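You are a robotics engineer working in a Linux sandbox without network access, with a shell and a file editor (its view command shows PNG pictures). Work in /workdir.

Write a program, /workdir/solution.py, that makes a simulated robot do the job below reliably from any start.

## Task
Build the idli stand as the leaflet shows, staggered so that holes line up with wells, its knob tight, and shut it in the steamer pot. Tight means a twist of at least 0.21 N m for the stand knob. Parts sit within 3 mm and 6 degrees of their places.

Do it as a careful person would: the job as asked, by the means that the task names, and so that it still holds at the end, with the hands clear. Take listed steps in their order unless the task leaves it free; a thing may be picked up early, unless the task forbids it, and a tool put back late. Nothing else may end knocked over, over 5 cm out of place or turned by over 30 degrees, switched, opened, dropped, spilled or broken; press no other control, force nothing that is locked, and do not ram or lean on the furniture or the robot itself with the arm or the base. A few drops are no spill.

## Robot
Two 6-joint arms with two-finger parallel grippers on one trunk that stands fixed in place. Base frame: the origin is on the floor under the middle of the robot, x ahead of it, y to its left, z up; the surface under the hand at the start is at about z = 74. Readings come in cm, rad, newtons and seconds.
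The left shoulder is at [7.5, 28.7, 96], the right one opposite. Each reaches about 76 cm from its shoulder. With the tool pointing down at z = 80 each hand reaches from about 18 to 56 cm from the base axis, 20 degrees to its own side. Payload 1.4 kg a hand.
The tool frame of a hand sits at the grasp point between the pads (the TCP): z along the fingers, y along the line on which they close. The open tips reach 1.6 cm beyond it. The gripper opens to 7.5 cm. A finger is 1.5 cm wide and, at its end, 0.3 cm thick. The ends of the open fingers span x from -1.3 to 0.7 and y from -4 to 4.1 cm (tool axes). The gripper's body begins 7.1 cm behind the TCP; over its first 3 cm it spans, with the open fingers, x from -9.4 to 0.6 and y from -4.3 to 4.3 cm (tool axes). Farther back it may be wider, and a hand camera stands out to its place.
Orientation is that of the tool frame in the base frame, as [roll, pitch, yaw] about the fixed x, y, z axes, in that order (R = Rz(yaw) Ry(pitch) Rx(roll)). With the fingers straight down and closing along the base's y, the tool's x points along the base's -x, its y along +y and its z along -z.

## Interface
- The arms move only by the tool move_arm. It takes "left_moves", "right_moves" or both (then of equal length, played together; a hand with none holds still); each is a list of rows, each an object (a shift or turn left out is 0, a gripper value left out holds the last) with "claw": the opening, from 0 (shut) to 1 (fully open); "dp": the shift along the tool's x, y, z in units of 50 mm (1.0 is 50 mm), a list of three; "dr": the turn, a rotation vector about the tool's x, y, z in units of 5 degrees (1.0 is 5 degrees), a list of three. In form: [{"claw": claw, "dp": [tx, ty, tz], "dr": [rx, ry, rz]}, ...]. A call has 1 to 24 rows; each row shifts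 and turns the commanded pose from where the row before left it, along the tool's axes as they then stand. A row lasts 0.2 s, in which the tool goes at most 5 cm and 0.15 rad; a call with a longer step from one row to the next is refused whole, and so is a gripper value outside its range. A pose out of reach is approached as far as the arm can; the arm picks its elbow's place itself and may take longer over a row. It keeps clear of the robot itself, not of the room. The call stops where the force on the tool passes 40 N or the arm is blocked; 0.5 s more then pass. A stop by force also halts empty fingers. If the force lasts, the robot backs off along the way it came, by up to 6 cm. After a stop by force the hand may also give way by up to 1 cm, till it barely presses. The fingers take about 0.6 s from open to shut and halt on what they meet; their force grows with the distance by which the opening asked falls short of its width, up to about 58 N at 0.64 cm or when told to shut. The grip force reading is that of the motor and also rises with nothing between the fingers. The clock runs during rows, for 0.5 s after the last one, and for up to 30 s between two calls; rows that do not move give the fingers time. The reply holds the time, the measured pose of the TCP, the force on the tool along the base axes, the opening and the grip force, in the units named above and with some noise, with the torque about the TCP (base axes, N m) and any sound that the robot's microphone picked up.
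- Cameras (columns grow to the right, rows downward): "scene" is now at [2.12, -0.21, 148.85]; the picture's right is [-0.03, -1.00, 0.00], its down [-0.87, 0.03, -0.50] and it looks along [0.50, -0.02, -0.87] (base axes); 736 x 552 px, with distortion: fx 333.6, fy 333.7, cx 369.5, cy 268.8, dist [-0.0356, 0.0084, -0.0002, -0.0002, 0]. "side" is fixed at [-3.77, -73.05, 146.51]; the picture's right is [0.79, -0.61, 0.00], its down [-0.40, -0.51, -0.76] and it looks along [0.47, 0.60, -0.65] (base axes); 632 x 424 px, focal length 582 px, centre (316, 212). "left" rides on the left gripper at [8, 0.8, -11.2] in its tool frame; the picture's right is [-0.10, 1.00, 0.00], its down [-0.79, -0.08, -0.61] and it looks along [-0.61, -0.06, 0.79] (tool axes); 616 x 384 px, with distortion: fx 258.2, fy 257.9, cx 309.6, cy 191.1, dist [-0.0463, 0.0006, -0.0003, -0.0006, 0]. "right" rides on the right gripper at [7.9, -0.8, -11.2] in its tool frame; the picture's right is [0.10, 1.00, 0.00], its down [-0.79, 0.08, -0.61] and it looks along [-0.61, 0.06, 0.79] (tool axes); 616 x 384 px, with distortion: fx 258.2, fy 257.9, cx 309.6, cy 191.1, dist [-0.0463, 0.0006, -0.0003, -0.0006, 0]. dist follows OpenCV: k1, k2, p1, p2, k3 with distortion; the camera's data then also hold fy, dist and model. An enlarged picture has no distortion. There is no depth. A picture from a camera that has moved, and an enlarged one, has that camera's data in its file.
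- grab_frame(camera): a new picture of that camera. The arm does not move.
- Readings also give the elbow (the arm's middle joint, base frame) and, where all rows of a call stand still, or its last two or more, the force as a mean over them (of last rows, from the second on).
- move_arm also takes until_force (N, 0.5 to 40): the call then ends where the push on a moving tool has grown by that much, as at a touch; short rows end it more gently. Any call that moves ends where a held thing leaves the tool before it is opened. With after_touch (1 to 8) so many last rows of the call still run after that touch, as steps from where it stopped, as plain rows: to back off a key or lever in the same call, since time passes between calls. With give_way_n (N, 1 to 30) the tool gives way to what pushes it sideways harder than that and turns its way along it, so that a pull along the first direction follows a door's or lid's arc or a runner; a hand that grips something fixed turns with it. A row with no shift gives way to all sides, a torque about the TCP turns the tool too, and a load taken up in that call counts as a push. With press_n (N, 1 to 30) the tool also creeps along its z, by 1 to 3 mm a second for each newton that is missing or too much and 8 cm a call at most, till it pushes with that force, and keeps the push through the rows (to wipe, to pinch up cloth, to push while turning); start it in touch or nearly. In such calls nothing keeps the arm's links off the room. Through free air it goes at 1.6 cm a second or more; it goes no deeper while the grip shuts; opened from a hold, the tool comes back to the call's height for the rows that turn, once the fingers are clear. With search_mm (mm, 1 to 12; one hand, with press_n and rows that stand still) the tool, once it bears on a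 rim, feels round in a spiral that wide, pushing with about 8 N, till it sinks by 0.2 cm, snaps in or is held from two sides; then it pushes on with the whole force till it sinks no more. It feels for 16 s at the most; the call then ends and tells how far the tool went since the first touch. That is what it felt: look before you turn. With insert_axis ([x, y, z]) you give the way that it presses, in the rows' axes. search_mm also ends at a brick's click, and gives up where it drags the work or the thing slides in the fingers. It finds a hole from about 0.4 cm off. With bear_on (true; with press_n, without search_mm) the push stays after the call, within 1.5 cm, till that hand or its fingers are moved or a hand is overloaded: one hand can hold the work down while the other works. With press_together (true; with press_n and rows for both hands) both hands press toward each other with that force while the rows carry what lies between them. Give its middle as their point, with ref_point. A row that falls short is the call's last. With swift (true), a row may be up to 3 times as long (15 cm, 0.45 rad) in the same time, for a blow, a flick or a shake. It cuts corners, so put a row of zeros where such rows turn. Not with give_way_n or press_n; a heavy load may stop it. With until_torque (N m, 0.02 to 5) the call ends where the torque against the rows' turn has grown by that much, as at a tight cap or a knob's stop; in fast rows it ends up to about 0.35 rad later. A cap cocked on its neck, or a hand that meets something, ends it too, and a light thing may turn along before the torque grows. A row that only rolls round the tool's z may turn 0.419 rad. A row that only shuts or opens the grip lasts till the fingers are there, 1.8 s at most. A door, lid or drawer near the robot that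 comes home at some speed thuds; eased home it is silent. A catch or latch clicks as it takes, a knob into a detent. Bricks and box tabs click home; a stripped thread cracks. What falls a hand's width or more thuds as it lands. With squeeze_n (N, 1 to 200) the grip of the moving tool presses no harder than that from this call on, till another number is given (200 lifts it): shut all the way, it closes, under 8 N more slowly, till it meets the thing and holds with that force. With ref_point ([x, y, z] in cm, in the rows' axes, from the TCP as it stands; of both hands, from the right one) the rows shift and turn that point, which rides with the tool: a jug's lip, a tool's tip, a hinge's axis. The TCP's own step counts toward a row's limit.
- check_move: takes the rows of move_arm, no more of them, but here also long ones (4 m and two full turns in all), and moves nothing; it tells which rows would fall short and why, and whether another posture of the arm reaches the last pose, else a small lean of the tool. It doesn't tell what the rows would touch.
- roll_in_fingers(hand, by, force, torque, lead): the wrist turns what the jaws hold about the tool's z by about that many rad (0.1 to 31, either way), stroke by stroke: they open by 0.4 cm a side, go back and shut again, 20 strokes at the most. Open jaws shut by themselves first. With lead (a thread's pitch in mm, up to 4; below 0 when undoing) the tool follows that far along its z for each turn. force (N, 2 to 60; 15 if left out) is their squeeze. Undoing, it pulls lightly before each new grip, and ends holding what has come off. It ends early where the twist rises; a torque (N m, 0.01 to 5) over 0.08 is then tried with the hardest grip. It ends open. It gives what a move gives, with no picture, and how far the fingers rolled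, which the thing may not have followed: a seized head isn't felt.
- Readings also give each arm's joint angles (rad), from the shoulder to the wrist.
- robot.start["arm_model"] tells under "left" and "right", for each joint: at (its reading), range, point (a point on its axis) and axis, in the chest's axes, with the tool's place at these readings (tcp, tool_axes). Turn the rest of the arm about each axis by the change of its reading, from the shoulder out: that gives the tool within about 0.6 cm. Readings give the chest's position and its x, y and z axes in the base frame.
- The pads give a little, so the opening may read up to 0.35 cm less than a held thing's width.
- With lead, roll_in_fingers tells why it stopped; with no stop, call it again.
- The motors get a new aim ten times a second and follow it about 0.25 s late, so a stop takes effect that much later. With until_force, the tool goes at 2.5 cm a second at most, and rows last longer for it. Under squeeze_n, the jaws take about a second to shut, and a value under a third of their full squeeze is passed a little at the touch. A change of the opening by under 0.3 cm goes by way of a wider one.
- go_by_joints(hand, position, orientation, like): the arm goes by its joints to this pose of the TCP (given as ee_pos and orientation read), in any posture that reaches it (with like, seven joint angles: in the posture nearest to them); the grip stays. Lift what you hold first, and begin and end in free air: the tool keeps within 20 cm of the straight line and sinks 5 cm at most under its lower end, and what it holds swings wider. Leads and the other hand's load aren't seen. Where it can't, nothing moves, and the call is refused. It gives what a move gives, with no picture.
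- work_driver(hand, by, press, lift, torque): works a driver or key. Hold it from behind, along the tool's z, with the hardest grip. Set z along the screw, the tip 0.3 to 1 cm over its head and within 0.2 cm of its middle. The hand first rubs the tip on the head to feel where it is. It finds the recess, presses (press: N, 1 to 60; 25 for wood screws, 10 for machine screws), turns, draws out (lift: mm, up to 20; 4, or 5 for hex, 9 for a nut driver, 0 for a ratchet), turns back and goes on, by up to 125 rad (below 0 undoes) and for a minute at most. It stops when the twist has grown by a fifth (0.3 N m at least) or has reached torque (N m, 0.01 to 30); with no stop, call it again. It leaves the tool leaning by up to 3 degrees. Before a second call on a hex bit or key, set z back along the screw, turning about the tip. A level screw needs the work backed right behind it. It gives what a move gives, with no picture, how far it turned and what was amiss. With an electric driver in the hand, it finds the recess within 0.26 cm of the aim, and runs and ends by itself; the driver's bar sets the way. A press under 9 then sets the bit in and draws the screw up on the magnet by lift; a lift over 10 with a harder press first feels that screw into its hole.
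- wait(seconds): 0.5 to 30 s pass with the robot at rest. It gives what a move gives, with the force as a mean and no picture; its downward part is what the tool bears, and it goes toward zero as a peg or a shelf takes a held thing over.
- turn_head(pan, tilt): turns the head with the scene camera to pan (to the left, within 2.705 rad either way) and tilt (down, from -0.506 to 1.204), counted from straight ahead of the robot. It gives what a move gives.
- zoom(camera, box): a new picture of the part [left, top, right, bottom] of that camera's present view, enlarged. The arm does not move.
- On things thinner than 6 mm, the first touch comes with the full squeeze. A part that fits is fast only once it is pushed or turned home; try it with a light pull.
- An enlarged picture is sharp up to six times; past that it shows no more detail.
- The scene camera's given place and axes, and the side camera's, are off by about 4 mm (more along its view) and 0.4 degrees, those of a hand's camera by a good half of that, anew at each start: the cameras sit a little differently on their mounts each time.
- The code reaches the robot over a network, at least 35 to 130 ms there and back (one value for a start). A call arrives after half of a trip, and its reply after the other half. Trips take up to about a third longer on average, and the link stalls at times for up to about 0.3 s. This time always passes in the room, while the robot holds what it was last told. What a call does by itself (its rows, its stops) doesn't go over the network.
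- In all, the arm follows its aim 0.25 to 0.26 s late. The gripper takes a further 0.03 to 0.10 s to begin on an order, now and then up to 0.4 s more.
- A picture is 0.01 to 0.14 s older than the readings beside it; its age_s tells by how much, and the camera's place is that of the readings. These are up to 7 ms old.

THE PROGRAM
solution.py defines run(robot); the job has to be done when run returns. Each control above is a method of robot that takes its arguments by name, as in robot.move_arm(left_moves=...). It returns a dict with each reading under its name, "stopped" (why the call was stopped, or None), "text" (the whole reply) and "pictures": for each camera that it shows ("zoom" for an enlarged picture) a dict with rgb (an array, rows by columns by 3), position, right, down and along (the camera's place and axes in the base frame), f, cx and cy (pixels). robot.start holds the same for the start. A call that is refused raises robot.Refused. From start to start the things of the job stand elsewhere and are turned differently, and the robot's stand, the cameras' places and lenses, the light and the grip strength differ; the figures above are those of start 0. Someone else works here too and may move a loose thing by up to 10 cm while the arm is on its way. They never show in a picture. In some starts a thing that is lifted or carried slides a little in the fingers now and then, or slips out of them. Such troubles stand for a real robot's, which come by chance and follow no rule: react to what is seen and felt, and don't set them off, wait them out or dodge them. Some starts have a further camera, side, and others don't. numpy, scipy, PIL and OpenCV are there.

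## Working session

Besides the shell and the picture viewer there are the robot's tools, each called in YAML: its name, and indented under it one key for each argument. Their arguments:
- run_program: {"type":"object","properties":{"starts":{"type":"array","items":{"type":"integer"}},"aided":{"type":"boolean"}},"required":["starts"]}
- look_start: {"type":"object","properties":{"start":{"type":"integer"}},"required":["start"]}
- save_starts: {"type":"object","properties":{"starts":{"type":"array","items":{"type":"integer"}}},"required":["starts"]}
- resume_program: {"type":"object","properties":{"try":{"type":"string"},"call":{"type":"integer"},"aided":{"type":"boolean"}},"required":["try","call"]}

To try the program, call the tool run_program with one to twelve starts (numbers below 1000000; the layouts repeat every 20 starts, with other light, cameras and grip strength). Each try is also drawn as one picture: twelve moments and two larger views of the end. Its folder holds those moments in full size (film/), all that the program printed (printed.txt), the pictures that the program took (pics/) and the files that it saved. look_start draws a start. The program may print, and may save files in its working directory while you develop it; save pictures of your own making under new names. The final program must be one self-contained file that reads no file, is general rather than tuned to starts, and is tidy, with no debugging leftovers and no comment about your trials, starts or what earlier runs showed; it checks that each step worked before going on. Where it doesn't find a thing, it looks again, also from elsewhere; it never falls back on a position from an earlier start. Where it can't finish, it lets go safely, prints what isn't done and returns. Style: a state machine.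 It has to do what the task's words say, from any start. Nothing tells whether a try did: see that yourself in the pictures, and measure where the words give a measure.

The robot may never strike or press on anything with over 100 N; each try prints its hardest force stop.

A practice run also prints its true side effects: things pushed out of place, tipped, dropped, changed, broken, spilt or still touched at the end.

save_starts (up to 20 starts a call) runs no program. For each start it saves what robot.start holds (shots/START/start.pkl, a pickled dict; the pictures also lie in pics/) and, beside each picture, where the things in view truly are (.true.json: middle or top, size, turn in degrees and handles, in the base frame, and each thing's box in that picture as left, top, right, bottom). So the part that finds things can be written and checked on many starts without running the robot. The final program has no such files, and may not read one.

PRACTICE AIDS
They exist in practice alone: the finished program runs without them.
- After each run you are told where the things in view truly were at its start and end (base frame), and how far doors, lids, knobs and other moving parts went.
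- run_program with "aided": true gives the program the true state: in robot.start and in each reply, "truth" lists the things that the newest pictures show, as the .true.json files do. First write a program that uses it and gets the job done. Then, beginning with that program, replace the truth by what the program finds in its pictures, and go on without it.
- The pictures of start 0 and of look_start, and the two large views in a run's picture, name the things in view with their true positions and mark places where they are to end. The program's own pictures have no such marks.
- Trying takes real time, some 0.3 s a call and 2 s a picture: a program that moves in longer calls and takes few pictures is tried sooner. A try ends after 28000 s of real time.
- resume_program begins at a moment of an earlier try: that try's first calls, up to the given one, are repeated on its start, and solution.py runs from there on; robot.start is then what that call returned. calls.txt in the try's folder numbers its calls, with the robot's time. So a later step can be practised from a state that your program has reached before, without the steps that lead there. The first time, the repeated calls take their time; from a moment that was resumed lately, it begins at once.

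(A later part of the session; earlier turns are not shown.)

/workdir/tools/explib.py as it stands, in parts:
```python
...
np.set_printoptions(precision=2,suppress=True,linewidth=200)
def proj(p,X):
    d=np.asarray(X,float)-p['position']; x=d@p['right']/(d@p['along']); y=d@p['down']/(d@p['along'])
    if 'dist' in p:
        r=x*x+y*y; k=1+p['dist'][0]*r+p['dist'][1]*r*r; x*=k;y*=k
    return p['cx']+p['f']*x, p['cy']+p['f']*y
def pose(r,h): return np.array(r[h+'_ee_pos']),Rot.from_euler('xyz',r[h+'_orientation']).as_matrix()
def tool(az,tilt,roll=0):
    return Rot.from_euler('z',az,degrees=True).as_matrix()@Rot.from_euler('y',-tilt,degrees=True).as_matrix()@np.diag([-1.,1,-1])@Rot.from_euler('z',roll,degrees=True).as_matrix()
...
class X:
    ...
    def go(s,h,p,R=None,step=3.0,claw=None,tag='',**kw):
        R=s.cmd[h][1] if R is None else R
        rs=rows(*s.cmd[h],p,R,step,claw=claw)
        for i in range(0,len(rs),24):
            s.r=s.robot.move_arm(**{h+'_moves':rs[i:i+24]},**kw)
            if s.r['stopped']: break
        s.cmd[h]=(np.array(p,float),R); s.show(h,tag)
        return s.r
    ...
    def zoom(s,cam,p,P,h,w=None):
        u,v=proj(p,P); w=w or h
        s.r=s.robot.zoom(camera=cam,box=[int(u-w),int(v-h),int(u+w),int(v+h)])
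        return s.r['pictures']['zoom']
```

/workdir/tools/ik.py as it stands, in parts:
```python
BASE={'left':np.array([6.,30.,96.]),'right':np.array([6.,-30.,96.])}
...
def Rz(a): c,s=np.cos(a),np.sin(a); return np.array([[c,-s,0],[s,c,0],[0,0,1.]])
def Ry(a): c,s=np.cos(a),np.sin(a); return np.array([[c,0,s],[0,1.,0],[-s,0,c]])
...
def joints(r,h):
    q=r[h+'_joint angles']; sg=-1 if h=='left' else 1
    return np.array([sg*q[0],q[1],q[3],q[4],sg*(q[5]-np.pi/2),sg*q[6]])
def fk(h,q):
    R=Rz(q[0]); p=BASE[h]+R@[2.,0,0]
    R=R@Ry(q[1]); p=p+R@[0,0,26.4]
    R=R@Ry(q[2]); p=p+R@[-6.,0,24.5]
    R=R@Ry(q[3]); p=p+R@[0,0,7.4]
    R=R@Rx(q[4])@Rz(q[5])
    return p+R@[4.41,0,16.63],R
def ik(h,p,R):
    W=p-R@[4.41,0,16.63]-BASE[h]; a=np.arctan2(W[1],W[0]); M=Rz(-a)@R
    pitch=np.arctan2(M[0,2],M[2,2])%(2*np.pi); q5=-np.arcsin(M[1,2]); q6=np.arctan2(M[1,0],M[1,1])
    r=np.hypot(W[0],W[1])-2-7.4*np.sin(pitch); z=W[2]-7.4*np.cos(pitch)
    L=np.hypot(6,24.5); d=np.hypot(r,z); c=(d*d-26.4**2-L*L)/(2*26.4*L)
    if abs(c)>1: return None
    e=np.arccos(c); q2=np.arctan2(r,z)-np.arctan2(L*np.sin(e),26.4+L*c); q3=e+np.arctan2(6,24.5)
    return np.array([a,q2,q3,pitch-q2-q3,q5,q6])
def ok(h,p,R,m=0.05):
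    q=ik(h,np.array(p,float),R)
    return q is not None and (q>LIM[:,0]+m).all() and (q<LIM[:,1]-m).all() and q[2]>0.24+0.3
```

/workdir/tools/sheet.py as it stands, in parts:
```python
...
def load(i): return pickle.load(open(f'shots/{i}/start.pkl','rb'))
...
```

```bash
cd /workdir; cat > tools/cal1.py <<'E'
exec(open('tools/explib.py').read()); exec(open('tools/ik.py').read())
from scipy.optimize import least_squares
from scipy.spatial import cKDTree
import json,sys
HP=[(3.96,0),(5.15,-8),(5.15,8),(6.33,-14),(6.33,0),(6.33,14)]
def holes(c,yaw): return np.array([[c[0]+r*np.cos(np.radians(yaw+30+a+k)),c[1]+r*np.sin(np.radians(yaw+30+a+k)),75.5] for k in(0,120,240) for r,a in HP])
def norm(p,uv):
    K=np.array([[p['f'],0,p['cx']],[0,p.get('fy',p['f']),p['cy']],[0,0,1]])
    return cv2.undistortPoints(uv.reshape(-1,1,2).astype(np.float64),K,np.array(p.get('dist',np.zeros(5)))).reshape(-1,2)
def blobs(p):
    g=cv2.cvtColor(p['rgb'],cv2.COLOR_RGB2GRAY).astype(np.float32)
    cl=cv2.morphologyEx(g,cv2.MORPH_CLOSE,cv2.getStructuringElement(cv2.MORPH_ELLIPSE,(13,13))); d=cl-g
    m=((d>0.35*cl)&(cl>90)).astype(np.uint8); n,lab,s,c=cv2.connectedComponentsWithStats(m); out=[]
    for i in range(1,n):
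        if 4<=s[i,4]<90 and max(s[i,2:4])<13 and s[i,4]>0.5*s[i,2]*s[i,3]:
            yy,xx=np.nonzero(lab==i); w=d[yy,xx]; out.append([xx@w/w.sum(),yy@w/w.sum()])
    return np.array(out)
def pnp(p,X):
    B=blobs(p)
    if len(B)<12: return None
    u=norm(p,B); C=np.array([p['right'],p['down'],p['along']]); U,_,V=np.linalg.svd(C); C=U@V
    def pr(v): 
        d=(X-p['position']-v[3:])@(C@Rot.from_rotvec(v[:3]).as_matrix().T).T; return d[:,:2]/np.maximum(d[:,2:],1)
    tree=cKDTree(u); best=[]
    for roll in np.radians([-6,-3,0,3,6]):
        v=np.r_[p['along']*roll,0,0,0]; q=pr(v); D=(u[None]-q[:,None]).reshape(-1,2); D=D[np.abs(D).max(1)<0.2]
        if len(D)==0: continue
        cnt=cKDTree(D).query_ball_point(D,0.012,return_length=True)
        for i in np.argsort(-cnt)[:12:3]:
            v=np.r_[p['along']*roll+p['right']*D[i,1]-p['down']*D[i,0],0,0,0]
            for th in (0.025,0.02,0.015,0.01,0.006,0.005):
                d,j=tree.query(pr(v)); k=d<th
                if k.sum()<6: break
                v=least_squares(lambda v:np.r_[(pr(v)[k]-u[j[k]]).ravel(),v[3:]*1e-4],v,loss='soft_l1',f_scale=0.003).x
            else:
                d,j=tree.query(pr(v)); k=d<0.005; best.append((k.sum(),np.sqrt((d[k]**2).mean())*p['f'],v))
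    if not best: return None
    return max(best,key=lambda b:b[0])
out={}
for st in (5,1,8):
    L=pickle.load(open(f'runs/004_start{st}/cal.pkl','rb')); X=np.vstack([holes(t['centre'],t['yaw']+{5:-.7,1:.2,8:.4}[st]*0) for k,t,p in L if k=='plate']); out[st]=[]
    for k,r,p in L:
        if k!='hand': continue
        b=pnp(p,X)
        if b is None or b[0]<24: continue
        P,R=pose(r,'left'); dR=Rot.from_rotvec(b[2][:3]).as_matrix(); Pt=p['position']+b[2][3:]+dR@(P-p['position'])
        out[st].append((joints(r,'left'),P,R,Pt,dR@R,b[0]))
        if st==5: print(b[0],'%.2f'%b[1],'q',joints(r,'left'),'dP',Pt-P,'rot(tool)',np.degrees(R.T@b[2][:3]))
    print(st,len(out[st]))
pickle.dump(out,open('v/cal1.pkl','wb'))
E
python3 tools/cal1.py
```

```text
Traceback (most recent call last):
  File "/workdir/tools/cal1.py", line 46, in <module>
    P,R=pose(r,'left'); dR=Rot.from_rotvec(b[2][:3]).as_matrix(); Pt=p['position']+b[2][3:]+dR@(P-p['position'])
        ~~~~^^^^^^^^^^
  File "<string>", line 9, in pose
KeyError: 'left_ee_pos'
```

```bash
cd /workdir; python3 - <<'E'
s=open('tools/cal1.py').read()
s=s.replace("P,R=pose(r,'left'); dR","s0=pickle.load(open(f'shots/{st}/start.pkl','rb')); P0,R0=pose(s0,'left'); p0=s0['pictures']['left']; ax=lambda p:np.array([p['right'],p['down'],p['along']]).T\n        R=Rot.from_matrix(ax(p)@ax(p0).T@R0).as_matrix(); P=p['position']-R@R0.T@(p0['position']-P0); q=ik('left',P,R); dR")
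s=s.replace("joints(r,'left')","q")
open('tools/cal1.py','w').write(s)
E
python3 tools/cal1.py
python3 - <<'E'
exec(open('/workdir/tools/explib.py').read())
for st in range(0,20,3):
    s0=pickle.load(open(f'/workdir/shots/{st}/start.pkl','rb'))
    for h in('left','right'):
        P0,R0=pose(s0,h); p=s0['pictures'][h]; print(st,h,R0.T@(p['position']-P0),np.round(R0.T@p['along'],3).tolist(),np.round(R0.T@p['right'],3).tolist(),p['f'],p['cx'],p['cy'],p['rgb'].shape,s0['pictures']['scene']['f'],s0['pictures']['scene']['rgb'].shape)
E
```

```text
53 0.71 q [ 0.25  0.66  1.35  1.38  0.04 -0.13] dP [ 0.02  0.41 -0.5 ] rot(tool) [ 0.91 -4.64 -3.37]
42 0.54 q [ 0.07  0.71  1.24  1.25  0.08 -0.83] dP [0.38 0.18 0.01] rot(tool) [ 2.2  -2.46 -3.48]
34 0.65 q [-0.54  0.56  1.48  1.19 -0.09  0.83] dP [-0.64 -0.17 -0.3 ] rot(tool) [-3.39 -3.06 -4.16]
41 0.67 q [-0.23  0.56  1.37  1.21 -0.24 -1.58] dP [ 0.33 -0.41  0.18] rot(tool) [ 3.4  -0.35 -4.27]
37 0.67 q [-0.06  0.49  1.59  0.94  0.22  1.09] dP [-0.38  0.13  0.27] rot(tool) [-3.61 -1.63 -2.54]
41 0.56 q [-0.33  0.47  1.44  1.19 -0.04 -0.85] dP [-0.19 -0.39 -0.03] rot(tool) [ 2.82 -3.44 -3.62]
48 0.73 q [0.17 0.43 1.5  1.08 0.12 0.75] dP [-0.37  0.28  0.12] rot(tool) [-2.56 -3.42 -2.77]
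36 0.49 q [-0.12  0.29  1.62  1.16  0.15  1.1 ] dP [-0.38  0.11  0.2 ] rot(tool) [-3.92 -1.51 -3.09]
26 0.64 q [ 0.28  0.7   1.35  1.18  0.12 -0.85] dP [ 0.31  0.55 -0.12] rot(tool) [ 2.91 -1.89 -2.39]
36 0.65 q [ 0.47 -0.01  1.91  1.24  0.02 -1.09] dP [ 0.02  1.36 -0.19] rot(tool) [ 4.23 -0.42 -2.96]
39 0.59 q [-0.52  0.26  1.71  1.04 -0.11 -0.7 ] dP [-0.3  -0.76 -0.21] rot(tool) [ 1.69 -3.93 -4.07]
34 0.50 q [-0.38  0.14  1.86  1.01 -0.2  -0.99] dP [-0.26 -0.78  0.01] rot(tool) [ 3.06 -3.35 -3.99]
33 0.67 q [-0.17  0.08  1.8   1.22  0.01  0.21] dP [-0.28 -0.04 -0.11] rot(tool) [-0.64 -4.49 -3.21]
30 0.58 q [ 0.13 -0.18  2.01  1.21 -0.17 -1.04] dP [ 0.05  0.33 -0.14] rot(tool) [ 4.35 -2.26 -3.75]
30 0.57 q [-0.3   0.48  1.33  1.22  0.13  0.9 ] dP [-0.44 -0.04  0.07] rot(tool) [-3.51 -2.13 -3.12]
36 0.67 q [ 0.19  0.26  2.04  0.95 -0.03  0.33] dP [-0.08  0.21 -0.26] rot(tool) [-1.05 -4.27 -3.34]
24 0.62 q [-0.48  0.57  1.45  1.14 -0.12  1.46] dP [-0.55 -0.44  0.1 ] rot(tool) [-3.51  1.44 -4.21]
33 0.58 q [-0.46  0.4   1.54  1.1   0.04  0.37] dP [-0.52 -0.46 -0.08] rot(tool) [-1.91 -3.64 -2.99]
32 0.46 q [-0.12  0.44  1.34  1.21 -0.06 -0.42] dP [ 0.17 -0.48  0.22] rot(tool) [ 1.06 -3.26 -3.83]
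38 0.58 q [ 0.16  0.24  2.05  0.87  0.13 -1.43] dP [0.27 0.38 0.38] rot(tool) [ 3.57 -0.6  -2.8 ]
42 0.59 q [-0.45  0.31  1.87  0.89 -0.07 -0.82] dP [-0.12 -0.56 -0.1 ] rot(tool) [ 2.35 -3.54 -3.97]
32 0.58 q [-0.18  0.18  1.96  1.02  0.01 -0.48] dP [ 0.03 -0.43 -0.18] rot(tool) [ 1.23 -4.07 -3.56]
49 0.67 q [ 0.14  0.57  1.24  1.36 -0.    0.38] dP [-0.33  0.04 -0.02] rot(tool) [-1.55 -4.24 -3.47]
36 0.72 q [-0.54  0.55  1.59  1.09 -0.05  0.6 ] dP [-0.57 -0.4  -0.36] rot(tool) [-2.86 -3.22 -3.89]
46 0.61 q [ 0.02  0.11  1.71  1.23 -0.11 -0.86] dP [0.26 0.06 0.22] rot(tool) [ 3.03 -2.34 -3.82]
39 0.70 q [-0.3   0.06  2.21  0.88 -0.    1.04] dP [-0.37  0.14  0.06] rot(tool) [-3.59 -2.27 -3.48]
26 0.69 q [-0.33  0.59  1.37  1.07  0.13  0.86] dP [-0.39  0.04  0.08] rot(tool) [-3.16 -2.46 -3.01]
31 0.66 q [ 0.41  0.38  1.58  1.17  0.   -0.57] dP [ 0.01  0.67 -0.26] rot(tool) [ 3.16 -3.33 -2.96]
37 0.48 q [-0.21  0.08  1.75  1.17  0.21  0.96] dP [-0.55 -0.11  0.1 ] rot(tool) [-4.11 -1.98 -2.84]
29 0.51 q [-0.31  0.48  1.52  1.16  0.11 -1.4 ] dP [ 0.09 -0.15 -0.04] rot(tool) [ 4.02 -1.53 -3.09]
42 0.57 q [ 0.08  0.7   1.37  1.17  0.23 -1.15] dP [ 0.31  0.22 -0.  ] rot(tool) [ 3.19 -1.72 -2.66]
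37 0.48 q [-0.38  0.42  1.65  1.15 -0.12  1.04] dP [-0.56 -0.35 -0.1 ] rot(tool) [-3.93 -1.43 -4.33]
43 0.68 q [-0.17  0.35  1.51  1.11 -0.06 -0.33] dP [-0.27 -0.16  0.28] rot(tool) [ 1.74 -3.92 -3.32]
43 0.59 q [ 0.12  0.72  1.26  1.25  0.09 -0.81] dP [ 0.34  0.07 -0.06] rot(tool) [ 2.36 -2.63 -3.1 ]
5 34
1 29
8 19
0 left [  7.88   0.82 -11.29] [-0.611, -0.06, 0.79] [-0.096, 0.995, 0.001] 258.2 309.6 191.1 (384, 616, 3) 333.6 (552, 736, 3)
0 right [  7.95  -0.79 -11.12] [-0.609, 0.06, 0.791] [0.1, 0.995, 0.001] 258.2 309.6 191.1 (384, 616, 3) 333.6 (552, 736, 3)
3 left [  7.95   0.84 -11.32] [-0.61, -0.059, 0.79] [-0.098, 0.995, -0.002] 258.2 309.6 191.1 (384, 616, 3) 355.0 (552, 736, 3)
3 right [  7.94  -0.81 -11.08] [-0.61, 0.06, 0.79] [0.097, 0.995, -0.001] 258.2 309.6 191.1 (384, 616, 3) 355.0 (552, 736, 3)
6 left [  7.99   0.76 -11.29] [-0.609, -0.062, 0.791] [-0.099, 0.995, 0.002] 258.2 309.6 191.1 (384, 616, 3) 396.0 (552, 736, 3)
6 right [  7.97  -0.78 -11.15] [-0.61, 0.056, 0.791] [0.096, 0.995, 0.003] 258.2 309.6 191.1 (384, 616, 3) 396.0 (552, 736, 3)
9 left [  7.86   0.79 -11.29] [-0.608, -0.06, 0.792] [-0.098, 0.995, -0.0] 258.2 309.6 191.1 (384, 616, 3) 309.8 (552, 736, 3)
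9 right [  7.93  -0.77 -11.12] [-0.609, 0.059, 0.791] [0.097, 0.995, -0.0] 258.2 309.6 191.1 (384, 616, 3) 309.8 (552, 736, 3)
12 left [  7.86   0.8  -11.33] [-0.608, -0.059, 0.792] [-0.097, 0.995, 0.0] 258.2 309.6 191.1 (384, 616, 3) 302.7 (552, 736, 3)
12 right [  7.97  -0.77 -11.14] [-0.609, 0.06, 0.791] [0.097, 0.995, -0.001] 258.2 309.6 191.1 (384, 616, 3) 302.7 (552, 736, 3)
15 left [  8.04   0.81 -11.16] [-0.61, -0.06, 0.79] [-0.098, 0.995, -0.0] 258.2 309.6 191.1 (384, 616, 3) 327.3 (552, 736, 3)
15 right [  7.96  -0.78 -11.09] [-0.61, 0.06, 0.79] [0.097, 0.995, -0.001] 258.2 309.6 191.1 (384, 616, 3) 327.3 (552, 736, 3)
18 left [  7.85   0.78 -11.32] [-0.61, -0.06, 0.79] [-0.098, 0.995, -0.0] 258.2 309.6 191.1 (384, 616, 3) 392.2 (552, 736, 3)
18 right [  7.95  -0.77 -11.12] [-0.61, 0.06, 0.79] [0.099, 0.995, 0.001] 258.2 309.6 191.1 (384, 616, 3) 392.2 (552, 736, 3)
```

```bash
cd /workdir; cat > tools/cal2.py <<'E'
exec(open('tools/explib.py').read()); exec(open('tools/ik.py').read())
from scipy.optimize import least_squares
D=pickle.load(open('v/cal1.pkl','rb'))
def model(v,q):
    dq=np.radians(v[:6]).copy()
    # gravity-like terms
    a2=q[1];a3=a2+q[2];a4=a3+q[3]
    r4=np.sin(a4)*np.cos(q[4]); r3=(24.5*np.sin(a3)-6*np.cos(a3))/25+0.3*r4; r2=np.sin(a2)*1.3+r3
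    dq[1]+=np.radians(v[15])*r2; dq[2]+=np.radians(v[16])*r3; dq[3]+=np.radians(v[17])*r4; dq[4]+=np.radians(v[18])*np.sin(q[4])
    P,R=fk('left',q+dq+np.radians(v[19:25])*q)
    P=P+R@v[9:12]+v[6:9]; R=R@Rot.from_rotvec(np.radians([v[12],v[13],0])).as_matrix()
    return P,R
for name,free in (('joint+base',range(9)),('+tool t',range(12)),('+tool r',range(14)),('+grav',list(range(14))+[15,16,17,18]),('+gain',list(range(14))+list(range(15,25)))):
  free=list(free)
  for st,L in D.items():
    def full(x): v=np.zeros(25); v[free]=x; return v
    def res(x):
        o=[]
        for q,P,R,Pt,Rt,n in L:
            p,r=model(full(x),q); o.append(np.r_[(p-Pt),np.degrees(Rot.from_matrix(r@Rt.T).as_rotvec())*0.3])
        return np.array(o)
    x=least_squares(lambda x:np.r_[res(x).ravel(),x*0.01],np.zeros(len(free)),loss='soft_l1',f_scale=0.15).x; r=res(x)
    print(name,st,x,'| med',np.median(np.abs(r),0)*1.48/[1,1,1,.3,.3,.3])
E
python3 tools/cal2.py
```

```text
joint+base 5 [-0.44 -1.01  0.39 -3.51 -0.36 -3.91 -1.43  0.45 -0.36] | med [0.12 0.16 0.14 0.58 0.49 0.33]
joint+base 1 [-0.55 -0.45  0.15 -0.12 -0.48 -1.33  0.02  0.26 -0.21] | med [0.14 0.16 0.08 0.32 0.28 0.24]
joint+base 8 [-0.35 -0.33  1.03 -0.51  0.58  5.22  0.38  0.09  0.16] | med [0.18 0.26 0.09 0.35 0.66 0.18]
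+tool t 5 [-0.31 -0.79  0.51 -3.87 -0.37 -3.76 -1.41  0.4  -0.65  0.09 -0.06 -0.49] | med [0.08 0.17 0.14 0.59 0.48 0.33]
+tool t 1 [-0.13 -0.63  0.88 -0.65 -0.47 -0.85  0.08  0.07 -0.52 -0.08 -0.17 -0.52] | med [0.08 0.15 0.08 0.26 0.37 0.26]
+tool t 8 [-0.24 -0.65  1.48 -0.62  0.58  5.29  0.4  -0.18 -0.59 -0.24  0.19 -0.76] | med [0.11 0.13 0.08 0.32 0.62 0.16]
+tool r 5 [-0.29 -0.77  0.48 -3.81 -0.31 -3.74 -1.41  0.4  -0.64  0.09 -0.06 -0.48 -0.1  -0.06] | med [0.08 0.16 0.14 0.57 0.4  0.33]
+tool r 1 [-0.13 -0.66  0.92 -0.72 -0.5  -0.85  0.07  0.07 -0.52 -0.08 -0.17 -0.52  0.07  0.08] | med [0.08 0.16 0.08 0.3  0.33 0.27]
+tool r 8 [-0.22 -0.51  1.31 -0.3   0.54  5.3   0.45 -0.21 -0.63 -0.24  0.19 -0.79  0.2  -0.41] | med [0.1  0.12 0.1  0.21 0.52 0.18]
+grav 5 [-0.28 -1.58  0.29 -3.96 -0.32 -3.72 -1.32  0.38 -0.73  0.08 -0.06 -0.58 -0.1  -0.    0.38  0.54 -0.32  0.47] | med [0.08 0.15 0.16 0.61 0.42 0.34]
+grav 1 [-0.08 -1.51  1.16 -0.86 -0.49 -0.8   0.15  0.02 -0.33 -0.09 -0.17 -0.34  0.06  0.1   0.41  0.1   1.14 -0.14] | med [0.1  0.15 0.06 0.29 0.28 0.26]
+grav 8 [-0.12 -1.56  1.15 -0.45  0.52  5.4   0.56 -0.29 -0.5  -0.25  0.19 -0.65  0.21 -0.37  0.48  0.61  0.88 -0.28] | med [0.1  0.11 0.08 0.29 0.36 0.18]
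+gain 5 [-0.32 -2.29 -1.57 -2.56 -0.32 -3.74 -1.47  0.41 -0.97  0.08 -0.06 -0.52 -0.09 -0.    1.21  0.99 -1.11  0.2  -0.24 -0.84  0.28 -0.56  0.14 -0.08] | med [0.09 0.15 0.17 0.61 0.43 0.29]
+gain 1 [-0.16  1.16  2.53 -2.21 -0.49 -0.79  0.01  0.04 -0.08 -0.09 -0.17 -0.58  0.06  0.11 -1.37  0.03  1.54  0.16 -0.45  1.27 -0.53  0.29 -0.06 -0.08] | med [0.06 0.11 0.05 0.31 0.27 0.17]
+gain 8 [-0.23 -4.57  1.13  0.47  0.51  5.32  0.39 -0.23 -0.98 -0.26  0.2  -0.68  0.21 -0.36  3.49 -1.43  0.94 -0.18 -0.29 -3.25  0.45  0.2  -0.11 -0.01] | med [0.1  0.12 0.07 0.31 0.33 0.17]
```

```bash
cd /workdir; sed -i 's/^def proj(p,X):/import builtins\n_log=open("log.txt","w")\ndef print(*a): builtins.print(*a,file=_log,flush=True)\ndef proj(p,X):/' tools/explib.py; sed 's/^import builtins$//; /^_log=/d; /^def print/d' tools/explib.py > tools/offlib.py; sed -i 's/explib/offlib/' tools/cal1.py tools/cal2.py
cat > tools/e3.py <<'E'
def pathok(x,h,P,R):
    c=x.cmd[h]; w=Rot.from_matrix(c[1].T@R).as_rotvec()
    return all(ok(h,c[0]*(1-a)+a*np.array(P),c[1]@Rot.from_rotvec(a*w).as_matrix()) for a in np.linspace(0.1,1,10))
def run(robot):
    x=X(robot); s=robot.start; log=[]
    x.go('right',[20,-52,100],tool(-45,20))
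    x.go('left',[20,48,100],tool(45,20))
    p=x.pic('scene'); T=x.r['truth']; log.append(('scene',T,p))
    PL=np.array([t['centre'] for t in T if t['name']=='idli plate'])
    for t in T:
        if t['name']=='idli plate': log.append(('plate',t,x.zoom('scene',p,t['centre'],42,56)))
    rng=np.random.default_rng(1)
    for h in ('left','right'):
        n=0; sg=1 if h=='left' else -1
        x.go(h,[32,30*sg,100],tool(0,20))
        if h=='right': x.go(h,[33,-10,99],tool(50,20))
        while n<30:
            P=np.array([rng.uniform(22,55),rng.uniform(0,45) if h=='left' else rng.uniform(-15,15),rng.uniform(95,104)])
            d=PL.mean(0)-P; az=np.degrees(np.arctan2(d[1],d[0]))+rng.uniform(-35,35); R=tool(az,rng.uniform(0,45))
            if np.hypot(*(P-BASE[h])[:2])<25 or not pathok(x,h,P,R): continue
            cam=P+R@[8,0,-11.2]; D=(PL-cam)@R@Ry(-0.66); u=D[:,:2]/D[:,2:]
            vis=(D[:,2]>0)&(u[:,0]>0.15)&(u[:,0]<0.65)&(np.abs(u[:,1])<1)
            if vis.sum()<2: continue
            n+=1; x.go(h,P,R); x.r=robot.wait(seconds=0.5); r={k:v for k,v in x.r.items() if k!='pictures'}
            pic=x.pic(h); u,v=proj(pic,PL[vis].mean(0)); u=int(np.clip(u,150,466)); v=int(np.clip(v,94,290))
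            z=robot.zoom(camera=h,box=[u-150,v-94,u+150,v+94])['pictures']['zoom']
            log.append((h,r,pic,z))
        x.go(h,[32,10*sg,101],tool(-20*sg,30)); x.go(h,[32,30*sg,102],tool(0,30)); x.go(h,[20,50*sg,100],tool(45*sg,20))
    x.go('right',[32,-30,102],tool(0,30)); P=np.array([30,4,105.])
    y=p['position']-P; y[1]=0; y/=np.linalg.norm(y); z=np.array([0,1.,0]); R=np.array([np.cross(-y,z),-y,z]).T
    if not ok('right',P,R): R=np.array([np.cross(y,z),y,z]).T
    print(ok('right',P,R),R)
    x.go('right',[30,-5,105],tool(60,40),claw=0.22); x.go('right',P,R); r={k:v for k,v in x.r.items() if k!='pictures'}
    p=x.pic('scene'); log.append(('side',r,x.zoom('scene',p,P+R@[0,0,-10],120,160),x.zoom('scene',p,P+R@[-1,0,-1],45,60)))
    pickle.dump(log,open('cal.pkl','wb'))
E
cat tools/explib.py tools/ik.py tools/e3.py > solution.py
```

```text
(no output)
```

run_program:
  starts: [5,1,9]
  aided: true

```text
start 5: the program ran to its end; ended at 227 s after 262 calls; force stops 0; side effects: none; picture: runs/005_start5/film.png
truly, at the start (base frame, cm): idli stand middle [57.0, 2.0, 82.1], turned 177.0 degrees; spacer sleeve middle [26.0, -0.1, 75.0], turned -138.0 degrees; idli plate middle [35.6, 36.6, 75.5], turned -88.0 degrees; spacer sleeve middle [31.0, -3.5, 75.0], turned -76.0 degrees; idli plate middle [36.1, 18.5, 75.5], turned -63.0 degrees; spacer sleeve middle [37.1, 0.1, 75.0], turned -104.0 degrees; idli plate middle [53.7, 37.0, 75.5], turned -128.0 degrees; spacer sleeve middle [45.8, -5.5, 75.0], turned 112.0 degrees; idli plate middle [54.2, 19.0, 75.5], turned -78.0 degrees; steamer pot middle [54.7, -27.0, 81.8], turned -45.0 degrees; steamer lid middle [38.2, -40.5, 77.8], turned -90.0 degrees; stand knob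 middle [50.3, -7.7, 75.6], turned 82.0 degrees; teal tray middle [44.9, 27.8, 74.5], turned -88.0 degrees; orange tray middle [32.3, -17.6, 74.5], turned -90.0 degrees
truly, at the end (base frame, cm): idli stand middle [57.0, 2.0, 82.1], turned 177.0 degrees; spacer sleeve middle [26.0, -0.1, 75.0], turned -138.0 degrees; idli plate middle [35.6, 36.6, 75.5], turned -88.0 degrees; spacer sleeve middle [31.0, -3.5, 75.0], turned -76.0 degrees; idli plate middle [36.1, 18.5, 75.5], turned -63.0 degrees; spacer sleeve middle [37.1, 0.1, 75.0], turned -104.0 degrees; idli plate middle [53.7, 37.0, 75.5], turned -128.0 degrees; spacer sleeve middle [45.8, -5.5, 75.0], turned 112.0 degrees; idli plate middle [54.2, 19.0, 75.5], turned -78.0 degrees; steamer pot middle [54.7, -27.0, 81.8], turned -45.0 degrees; steamer lid middle [38.2, -40.5, 77.8], turned -90.0 degrees; stand knob middle [50.3, -7.7, 75.6], turned 82.0 degrees; orange tray middle [32.3, -17.6, 74.5], turned -90.0 degrees; teal tray middle [44.9, 27.8, 74.5], turned -88.0 degrees

start 1: the program ran to its end; ended at 246 s after 262 calls; force stops 0; side effects: none; picture: runs/005_start1/film.png
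truly, at the start (base frame, cm): idli stand middle [45.0, -13.8, 82.1], turned -1.0 degrees; spacer sleeve middle [23.2, -13.9, 75.0], turned 116.0 degrees; idli plate middle [32.8, 24.0, 75.5], turned -93.0 degrees; spacer sleeve middle [36.5, -9.0, 75.0], turned -84.0 degrees; idli plate middle [31.8, 6.0, 75.5], turned -68.0 degrees; spacer sleeve middle [29.3, -15.1, 75.0], turned 170.0 degrees; idli plate middle [50.8, 23.1, 75.5], turned -133.0 degrees; spacer sleeve middle [27.2, -40.1, 75.0], turned -3.0 degrees; idli plate middle [49.9, 5.0, 75.5], turned -83.0 degrees; steamer pot middle [49.7, -37.0, 81.8], turned -45.0 degrees; steamer lid middle [33.2, -50.5, 77.8], turned -90.0 degrees; stand knob middle [21.2, -31.0, 75.6], turned -94.0 degrees; orange tray middle [29.7, -28.5, 74.5], turned -90.0 degrees; teal tray middle [41.3, 14.5, 74.5], turned -93.0 degrees; leaflet middle [72.3, -13.8, 87.3], turned -90.0 degrees
truly, at the end (base frame, cm): idli stand middle [45.0, -13.8, 82.1], turned -1.0 degrees; spacer sleeve middle [23.2, -13.9, 75.0], turned 116.0 degrees; idli plate middle [32.8, 24.0, 75.5], turned -93.0 degrees; spacer sleeve middle [36.5, -9.0, 75.0], turned -84.0 degrees; idli plate middle [31.8, 6.0, 75.5], turned -68.0 degrees; spacer sleeve middle [29.3, -15.1, 75.0], turned 170.0 degrees; idli plate middle [50.8, 23.1, 75.5], turned -133.0 degrees; spacer sleeve middle [27.2, -40.1, 75.0], turned -3.0 degrees; idli plate middle [49.9, 5.0, 75.5], turned -83.0 degrees; steamer pot middle [49.7, -37.0, 81.8], turned -45.0 degrees; steamer lid middle [33.2, -50.5, 77.8], turned -90.0 degrees; stand knob middle [21.2, -31.0, 75.6], turned -94.0 degrees; teal tray middle [41.3, 14.5, 74.5], turned -93.0 degrees

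start 9: the program ran to its end; ended at 239 s after 262 calls; force stops 0; side effects: none; picture: runs/005_start9/film.png
truly, at the start (base frame, cm): idli stand middle [45.8, -3.8, 82.1], turned 170.0 degrees; spacer sleeve middle [29.8, -0.9, 75.0], turned -8.0 degrees; idli plate middle [31.6, 32.1, 75.5], turned -90.0 degrees; spacer sleeve middle [56.4, -5.4, 75.0], turned 161.0 degrees; idli plate middle [29.3, 13.7, 75.5], turned -84.0 degrees; spacer sleeve middle [24.0, -2.0, 75.0], turned 50.0 degrees; idli plate middle [49.7, 32.1, 75.5], turned -130.0 degrees; spacer sleeve middle [35.4, -0.3, 75.0], turned 120.0 degrees; idli plate middle [49.8, 14.0, 75.5], turned -80.0 degrees; steamer pot middle [49.7, -27.0, 81.8], turned -45.0 degrees; steamer lid middle [33.2, -40.5, 77.8], turned -90.0 degrees; stand knob middle [30.6, -17.2, 76.0], turned 167.0 degrees; orange tray middle [29.7, -18.5, 74.5], turned -90.0 degrees; teal tray middle [40.7, 23.0, 74.5], turned -90.0 degrees; leaflet middle [71.9, -2.1, 87.3], turned -91.0 degrees; paste cup middle [69.7, 26.5, 77.6], turned -90.0 degrees
truly, at the end (base frame, cm): idli stand middle [45.8, -3.8, 82.1], turned 170.0 degrees; spacer sleeve middle [29.8, -0.9, 75.0], turned -8.0 degrees; idli plate middle [31.6, 32.1, 75.5], turned -90.0 degrees; spacer sleeve middle [56.4, -5.4, 75.0], turned 161.0 degrees; idli plate middle [29.3, 13.7, 75.5], turned -84.0 degrees; spacer sleeve middle [24.0, -2.0, 75.0], turned 50.0 degrees; idli plate middle [49.7, 32.1, 75.5], turned -130.0 degrees; spacer sleeve middle [35.4, -0.3, 75.0], turned 120.0 degrees; idli plate middle [49.8, 14.0, 75.5], turned -80.0 degrees; steamer pot middle [49.7, -27.0, 81.8], turned -45.0 degrees; steamer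 lid middle [33.2, -40.5, 77.8], turned -90.0 degrees; stand knob middle [30.6, -17.2, 76.0], turned 167.0 degrees; teal tray middle [40.7, 23.0, 74.5], turned -90.0 degrees; orange tray middle [29.7, -18.5, 74.5], turned -90.0 degrees
```

```bash
cd /workdir; tail -6 runs/005_start5/log.txt | cut -c1-250; cat > /tmp/t.py <<'E'
exec(open('tools/offlib.py').read())
ims=[]
for st in (1,):
    L=pickle.load(open(f'runs/005_start{st}/cal.pkl','rb')); _,r,a,b=L[-1]; P,R=pose(r,'right')
    for p,step,rng in((a,2,(-12,13,-24,5)),(b,1,(-5,4,-6,4))):
        im=(255*(p['rgb']/255.)**0.6).astype(np.uint8); k=1.25; im=cv2.resize(im,None,fx=k,fy=k)
        for X in range(rng[0],rng[1],step):
            for Z in range(rng[2],rng[3],step):
                u,v=proj(p,P+R@[X,0,Z]); cv2.circle(im,(int(u*k),int(v*k)),3 if X==0 and Z==0 else 1,(255,255,0) if X and Z else (255,0,0),-1)
        ims.append(im)
cv2.imwrite('v/a.png',np.hstack(ims)[...,::-1])
E
python3 /tmp/t.py
```

```text
 t 221.6 right [ 31.9  -30.11 101.86] err [-0.1  -0.11 -0.14] [-0.18  0.49  0.39] F [0.0, -1.5, 0.5] T [-0.01, 0.09, 0.08] w 7.52 0.0 q [-0.003, -0.349, 0.0, 1.997, 0.977, 1.569, -0.01] None
True [[-0.85 -0.53  0.  ]
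 [ 0.    0.    1.  ]
 [-0.53  0.85  0.  ]]
 t 223.9 right [ 29.85  -5.54 104.89] err [-0.15 -0.54 -0.11] [-0.52  0.49 -0.76] F [-3.0, -3.2, -4.6] T [-0.02, 0.03, -0.03] w 1.63 0.0 q [0.737, -0.155, 0.0, 1.796, 0.84, 1.382, -0.23] None
 t 226.7 right [ 30.15   4.03 105.32] err [0.15 0.03 0.32] [-0.15 -0.6  -0.08] F [0.2, -0.5, 1.2] T [-0.04, 0.04, -0.02] w 1.63 0.0 q [0.56, 0.103, 0.0, 2.318, -0.843, 0.562, 0.991] None
```

View /workdir/v/a.png

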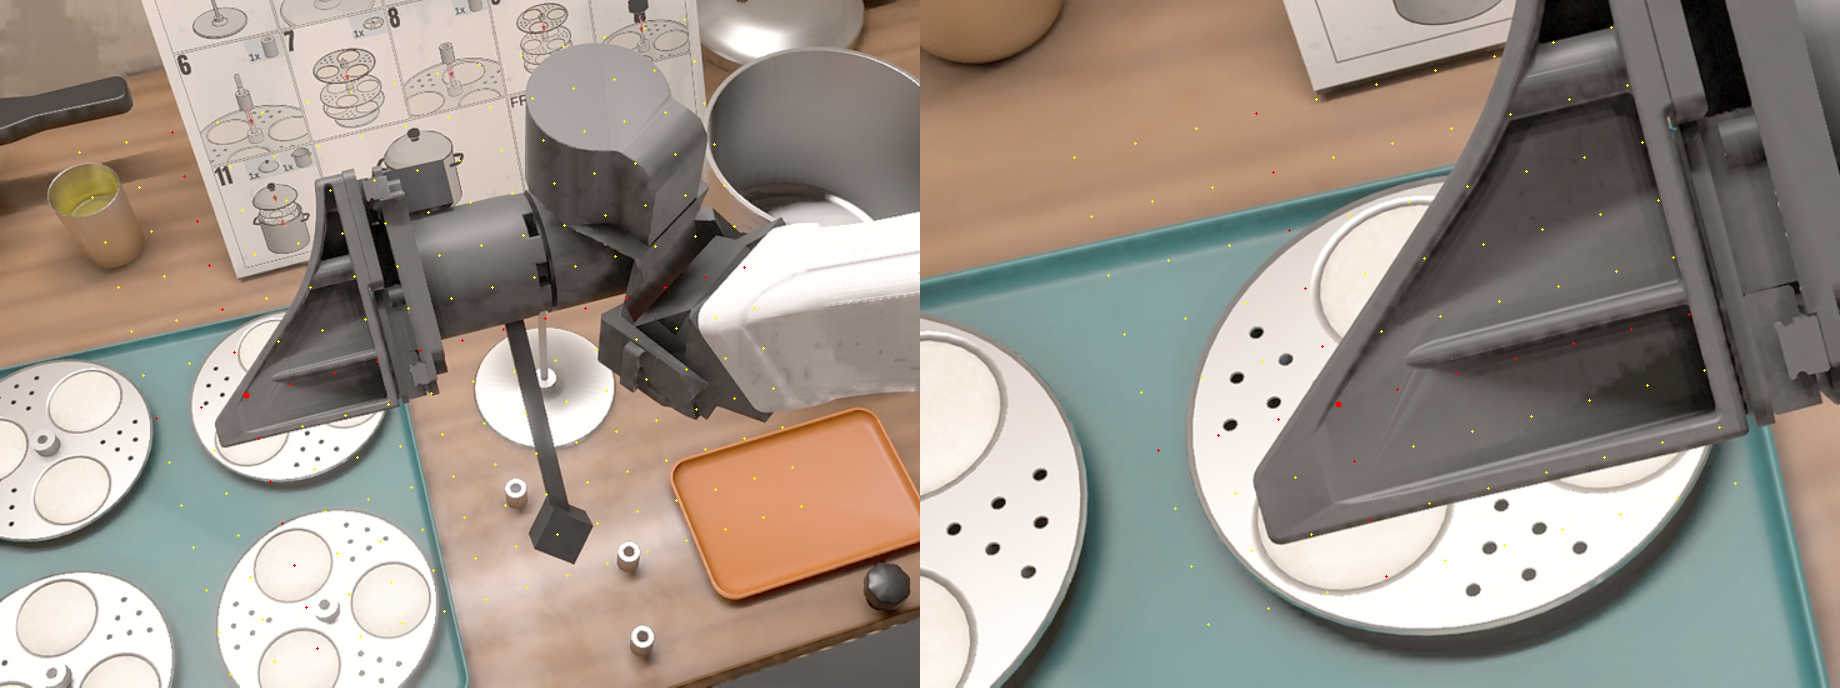

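```bash
cd /workdir; cat > tools/cal3.py <<'E'
src=open('tools/cal1.py').read().split('out={}')[0]; exec(src)
def zblobs(p):
    g=cv2.cvtColor(p['rgb'],cv2.COLOR_RGB2GRAY).astype(np.float32); k=int(p['f']/258*6)*2+1 if p['f']<1000 else 21
    cl=cv2.morphologyEx(g,cv2.MORPH_CLOSE,cv2.getStructuringElement(cv2.MORPH_ELLIPSE,(k,k))); d=cl-g
    m=((d>0.3*cl)&(cl>90)).astype(np.uint8); n,lab,s,c=cv2.connectedComponentsWithStats(m); out=[]
    for i in range(1,n):
        if 4<=s[i,4] and max(s[i,2:4])<k and s[i,4]>0.45*s[i,2]*s[i,3]:
            yy,xx=np.nonzero(lab==i); w=d[yy,xx]; out.append([xx@w/w.sum(),yy@w/w.sum()])
    return np.array(out).reshape(-1,2)
blobs=zblobs
def axes(p): return Rot.from_matrix(np.array([p['right'],p['down'],p['along']]).T).as_matrix()
out={}
for st in (5,1,9):
    L=pickle.load(open(f'runs/005_start{st}/cal.pkl','rb')); PL=[(e[1],e[2]) for e in L if e[0]=='plate']
    # plates in the scene camera's frame, free 6-DOF
    est=[]
    for t,p in PL:
        X=holes(t['centre'],t['yaw']); b=pnp(p,X); dR=Rot.from_rotvec(b[2][:3]).as_matrix()
        Y=p['position']+(X-p['position']-b[2][3:])@dR
        u=norm(p,blobs(p)); C=axes(p); c=Y.mean(0)
        def pr(v): d=((Y-c)@Rot.from_rotvec(v[:3]).as_matrix().T+c+v[3:]-p['position'])@C; return d[:,:2]/d[:,2:]
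        d,j=cKDTree(u).query(pr(np.zeros(6))); k=d*p['f']<3
        s=least_squares(lambda v:(pr(v)[k]-u[j[k]]).ravel()*p['f'],np.zeros(6)); v=s.x; Y=(Y-c)@Rot.from_rotvec(v[:3]).as_matrix().T+c+v[3:]
        n=np.linalg.svd(Y-Y.mean(0))[2][2]; n*=np.sign(n[2]); print(st,k.sum(),'rms %.2f'%s.fun.std(),Y.mean(0)-t['centre'],'normal deg',np.degrees(n[:2])); est.append(Y)
    E=np.vstack(est); X=np.vstack([holes(t['centre'],t['yaw']) for t,p in PL])
    r,_=Rot.align_vectors(X-X.mean(0),E-E.mean(0)); E=r.apply(E-E.mean(0))+X.mean(0); print('  cam rot',np.degrees(r.as_rotvec()),'centres vs truth',[(E[i*18:i*18+18].mean(0)-PL[i][0]['centre']).round(2).tolist() for i in range(4)])
    E[:,2]=75.5
    for h in('left','right'):
        out[st,h]=[]
        for e in L:
            if e[0]!=h: continue
            _,r,p,z=e; b=pnp(z,E)
            if b is None or b[0]<20: continue
            P,R=pose(r,h); dR=Rot.from_rotvec(b[2][:3]).as_matrix(); C=dR@axes(z); c=z['position']+b[2][3:]
            u=norm(z,blobs(z)); d=(E-c)@C; dd,j=cKDTree(u).query(d[:,:2]/d[:,2:]); k=dd*z['f']<1.5
            if k.sum()<18: continue
            out[st,h].append(dict(q=ik(h,P,R),P=P,R=R,cam=(z['position'],axes(z)),true=(c,C),X=E[k],u=u[j[k]],rms=b[1]))
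        print(st,h,len(out[st,h]),np.median([o['rms'] for o in out[st,h]]),np.median([len(o['X']) for o in out[st,h]]))
pickle.dump(out,open('v/cal3.pkl','wb'))
E
python3 tools/cal3.py
```

```text
5 18 rms 0.09 [-0.42 -0.85  0.39] normal deg [0.42 0.12]
5 18 rms 0.09 [-0.53 -0.67  0.46] normal deg [0.51 0.08]
5 18 rms 0.08 [-0.59 -0.83  0.24] normal deg [0.37 0.2 ]
5 18 rms 0.08 [-0.72 -0.77  0.33] normal deg [0.48 0.13]
  cam rot [ 0.25 -0.44  0.32] centres vs truth [[0.1, -0.12, 0.0], [0.09, 0.06, -0.0], [-0.08, -0.0, -0.01], [-0.11, 0.06, 0.01]]
5 left 29 0.2301178041035804 59.0
5 right 30 0.19286742834963425 51.5
1 18 rms 0.08 [-0.84 -0.36  0.08] normal deg [0.29 0.15]
1 18 rms 0.11 [-0.7  -0.25  0.11] normal deg [0.26 0.13]
1 18 rms 0.10 [-0.92 -0.34 -0.03] normal deg [0.43 0.05]
1 18 rms 0.09 [-0.89 -0.13  0.02] normal deg [0.34 0.14]
  cam rot [ 0.11 -0.32 -0.22] centres vs truth [[0.04, -0.06, 0.0], [0.1, 0.05, -0.01], [-0.05, -0.1, -0.0], [-0.09, 0.11, 0.0]]
1 left 30 0.18998273512752023 58.0
1 right 30 0.18635020831081545 61.0
9 18 rms 0.08 [-0.85 -0.33  0.57] normal deg [0.19 0.47]
9 18 rms 0.09 [-0.75 -0.13  0.78] normal deg [0.29 0.41]
9 18 rms 0.08 [-1.02 -0.17  0.48] normal deg [0.21 0.52]
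9 18 rms 0.07 [-1.03 -0.02  0.7 ] normal deg [0.28 0.42]
  cam rot [ 0.63 -0.24 -0.28] centres vs truth [[0.11, -0.13, 0.0], [0.11, 0.08, -0.0], [-0.06, -0.06, -0.01], [-0.16, 0.1, 0.01]]
9 left 30 0.2455646297193439 47.0
9 right 30 0.2225782437247883 48.0
```

```bash
cd /workdir; sed -i 's/^HP=.*/HP=[(r\/1.0108,a) for r,a in [(3.96,0),(5.15,-8),(5.15,8),(6.33,-14),(6.33,0),(6.33,14)]]/' tools/cal1.py; python3 tools/cal3.py | grep -v '^[0-9] 18' ; cat > tools/cal4.py <<'E'
exec(open('tools/offlib.py').read()); exec(open('tools/ik.py').read())
from scipy.optimize import least_squares
D=pickle.load(open('v/cal3.pkl','rb'))
def model(h,v,q):
    dq=np.radians(v[:6]).copy()
    a2=q[1];a3=a2+q[2];a4=a3+q[3]
    r4=np.sin(a4)*np.cos(q[4]); r3=(24.5*np.sin(a3)-6*np.cos(a3))/25+0.3*r4; r2=np.sin(a2)*1.3+r3
    dq[1]+=np.radians(v[15])*r2; dq[2]+=np.radians(v[16])*r3; dq[3]+=np.radians(v[17])*r4; dq[4]+=np.radians(v[18])*np.sin(q[4])
    P,R=fk(h,q+dq+np.radians(v[19:25])*q)
    P=P+R@v[9:12]+v[6:9]; R=R@Rot.from_rotvec(np.radians([v[12],v[13],0])).as_matrix()
    return P,R
for name,free in (('joint+base',range(9)),('+tool t',range(12)),('+grav',list(range(14))+[15,16,17,18])):
  free=list(free); print(name)
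  for (st,h),L in D.items():
    def full(x): v=np.zeros(25); v[free]=x; return v
    def res(x):
        o=[]
        for e in L:
            Rt=e['true'][1]@e['cam'][1].T@e['R']; Pt=e['true'][0]+Rt@e['R'].T@(e['P']-e['cam'][0])
            p,r=model(h,full(x),e['q']); o.append(np.r_[Rz(-e['q'][0])@(p-Pt),Rz(-e['q'][0])@np.degrees(Rot.from_matrix(r@Rt.T).as_rotvec())*0.3])
        return np.array(o)
    x=least_squares(lambda x:np.r_[res(x).ravel(),x*0.02],np.zeros(len(free)),loss='soft_l1',f_scale=0.2).x; r=res(x)
    print(st,h[0],x,'| sd',r.std(0)/[1,1,1,.3,.3,.3])
    if name=='+grav' and st==5 and h=='left':
        print(np.round(r/[1,1,1,.3,.3,.3],2).T)
E
python3 tools/cal4.py
```

```text
  cam rot [ 0.25 -0.44  0.32] centres vs truth [[0.2, -0.22, 0.0], [0.18, 0.16, -0.0], [-0.17, -0.1, -0.01], [-0.21, 0.16, 0.01]]
5 left 29 0.20586156592828972 59.0
5 right 30 0.19286746167027524 51.5
  cam rot [ 0.11 -0.32 -0.22] centres vs truth [[0.13, -0.16, 0.0], [0.2, 0.14, -0.01], [-0.15, -0.2, -0.0], [-0.18, 0.21, 0.0]]
1 left 30 0.1862325302499449 58.0
1 right 30 0.19197987423692484 61.0
  cam rot [ 0.63 -0.24 -0.28] centres vs truth [[0.2, -0.22, 0.0], [0.23, 0.18, -0.0], [-0.16, -0.15, -0.01], [-0.26, 0.19, 0.01]]
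9 left 30 0.24261299787959856 47.5
9 right 30 0.2194287541410171 48.0
joint+base
5 l [-0.   -1.3   0.02 -2.7  -0.3  -3.34 -0.91  0.07 -1.2 ] | sd [0.11 0.09 0.16 0.45 0.16 0.15]
5 r [ 0.27 -1.79 -1.1   1.98  1.71 -2.77  0.61  2.2  -2.21] | sd [0.48 0.41 0.4  0.37 0.14 0.43]
1 l [ 0.38 -1.06 -1.46  2.31 -0.61 -0.29  0.35 -0.74 -1.77] | sd [0.14 0.17 0.14 0.28 0.12 0.13]
1 r [-0.56 -0.09 -2.52  0.17  0.48  0.34 -0.94  1.04 -1.69] | sd [0.32 0.2  0.38 0.25 0.91 0.16]
9 l [-0.47 -0.63 -0.69  2.09 -3.46  2.77  0.55 -0.96 -1.51] | sd [0.08 0.1  0.1  0.42 0.12 0.12]
9 r [-0.15 -0.96 -1.96  3.59  0.36 -3.6   0.56  1.65 -2.39] | sd [0.19 0.17 0.26 0.08 0.12 0.13]
+tool t
5 l [-0.01 -0.85 -0.78 -2.38 -0.29 -3.35 -1.24  0.1  -1.49 -0.25 -0.03 -0.08] | sd [0.09 0.08 0.12 0.45 0.16 0.15]
5 r [ 0.34 -0.8  -1.6   1.49  1.72 -2.71 -0.06  1.11 -2.47 -1.15 -0.14 -0.06] | sd [0.39 0.29 0.32 0.37 0.13 0.43]
1 l [ 0.02 -0.86 -1.05  1.64 -0.63 -0.61  0.18 -0.3  -1.67 -0.33 -0.13 -0.08] | sd [0.08 0.11 0.11 0.29 0.1  0.12]
1 r [-0.34  0.48 -1.27 -1.69  0.58  0.56 -1.63  0.52 -0.88 -0.49 -0.42  0.18] | sd [0.26 0.13 0.37 0.24 0.92 0.15]
9 l [-0.66 -0.5  -0.88  2.15 -3.46  2.61  0.49 -0.82 -1.49 -0.04 -0.07  0.05] | sd [0.08 0.09 0.09 0.42 0.13 0.13]
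9 r [-0.01 -0.11 -1.84  2.57  0.41 -3.45 -0.05  0.83 -1.73 -0.49 -0.27  0.38] | sd [0.15 0.13 0.19 0.08 0.12 0.13]
+grav
5 l [-0.07 -1.07  2.24 -2.79 -0.19 -3.42 -1.11  0.17 -1.24 -0.2  -0.04 -0.07 -0.04 -0.55  0.16 -2.37  1.12 -0.02] | sd [0.09 0.07 0.11 0.13 0.1  0.13]
[[ 0.07  0.13 -0.06 -0.22 -0.03  0.08  0.1   0.27 -0.01 -0.1   0.01  0.03 -0.07  0.06 -0.1   0.01  0.03 -0.07  0.06  0.09 -0.09 -0.05  0.1  -0.1  -0.    0.01  0.01  0.01 -0.02]
 [-0.   -0.05  0.01  0.12 -0.01  0.05 -0.05  0.04 -0.13  0.11  0.04 -0.07  0.08 -0.03  0.01 -0.02 -0.04  0.03 -0.04  0.19 -0.04 -0.06  0.04 -0.02  0.04 -0.02  0.01 -0.06 -0.08]
 [-0.   -0.09 -0.11  0.1  -0.02 -0.13  0.1   0.03  0.03  0.02 -0.    0.34 -0.    0.06 -0.1  -0.   -0.11 -0.04  0.06 -0.03 -0.13  0.13  0.06  0.04  0.02 -0.12  0.21 -0.15 -0.  ]
 [ 0.16 -0.13  0.23  0.11  0.05  0.07 -0.05  0.08 -0.06 -0.04 -0.08 -0.25 -0.21  0.1   0.01 -0.09 -0.19  0.22  0.01  0.15 -0.18 -0.1  -0.09  0.02 -0.26 -0.02 -0.1  -0.08  0.03]
 [-0.06 -0.04  0.14  0.09  0.02 -0.06 -0.    0.1   0.24 -0.01 -0.04 -0.23 -0.02 -0.08  0.21  0.14 -0.03 -0.04  0.05  0.07  0.07 -0.06  0.21  0.07 -0.01  0.03 -0.08  0.07 -0.1 ]
 [ 0.2   0.07 -0.16 -0.07  0.05  0.09 -0.16  0.07 -0.26  0.11  0.13 -0.19  0.03  0.07  0.04 -0.13  0.08  0.11 -0.19  0.13  0.05 -0.18  0.13 -0.22  0.04  0.08 -0.12  0.09  0.01]]
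5 r [ 0.44 -1.89 -3.35  1.83  1.58 -2.64  0.18  1.11 -2.38 -1.18 -0.08  0.1   0.26 -0.45  0.53  1.61  0.5  -0.56] | sd [0.39 0.28 0.27 0.4  0.14 0.42]
1 l [-0.27 -1.66 -1.04  1.02 -0.7  -0.9   0.33 -0.15 -1.39 -0.3  -0.17 -0.1  -0.15 -0.15  0.5   0.82  0.06  0.3 ] | sd [0.08 0.1  0.09 0.17 0.13 0.13]
1 r [-0.05 -0.47  0.02 -2.06  0.38  0.83 -1.26  0.46 -1.04 -0.48 -0.37  0.08  0.44  0.08  0.39 -0.87  1.18  0.52] | sd [0.24 0.12 0.37 0.24 0.88 0.16]
9 l [-0.85 -0.94  2.38  1.38 -3.46  2.43  0.58 -0.71 -1.18 -0.03 -0.09  0.01 -0.18 -0.36  0.27 -2.3   1.21  0.15] | sd [0.08 0.09 0.07 0.15 0.13 0.13]
9 r [ 0.15 -0.92 -4.    2.78  0.28 -3.3   0.19  0.77 -1.89 -0.54 -0.21  0.39  0.26 -0.02  0.37  1.86  0.46 -0.12] | sd [0.14 0.12 0.16 0.09 0.14 0.13]
```

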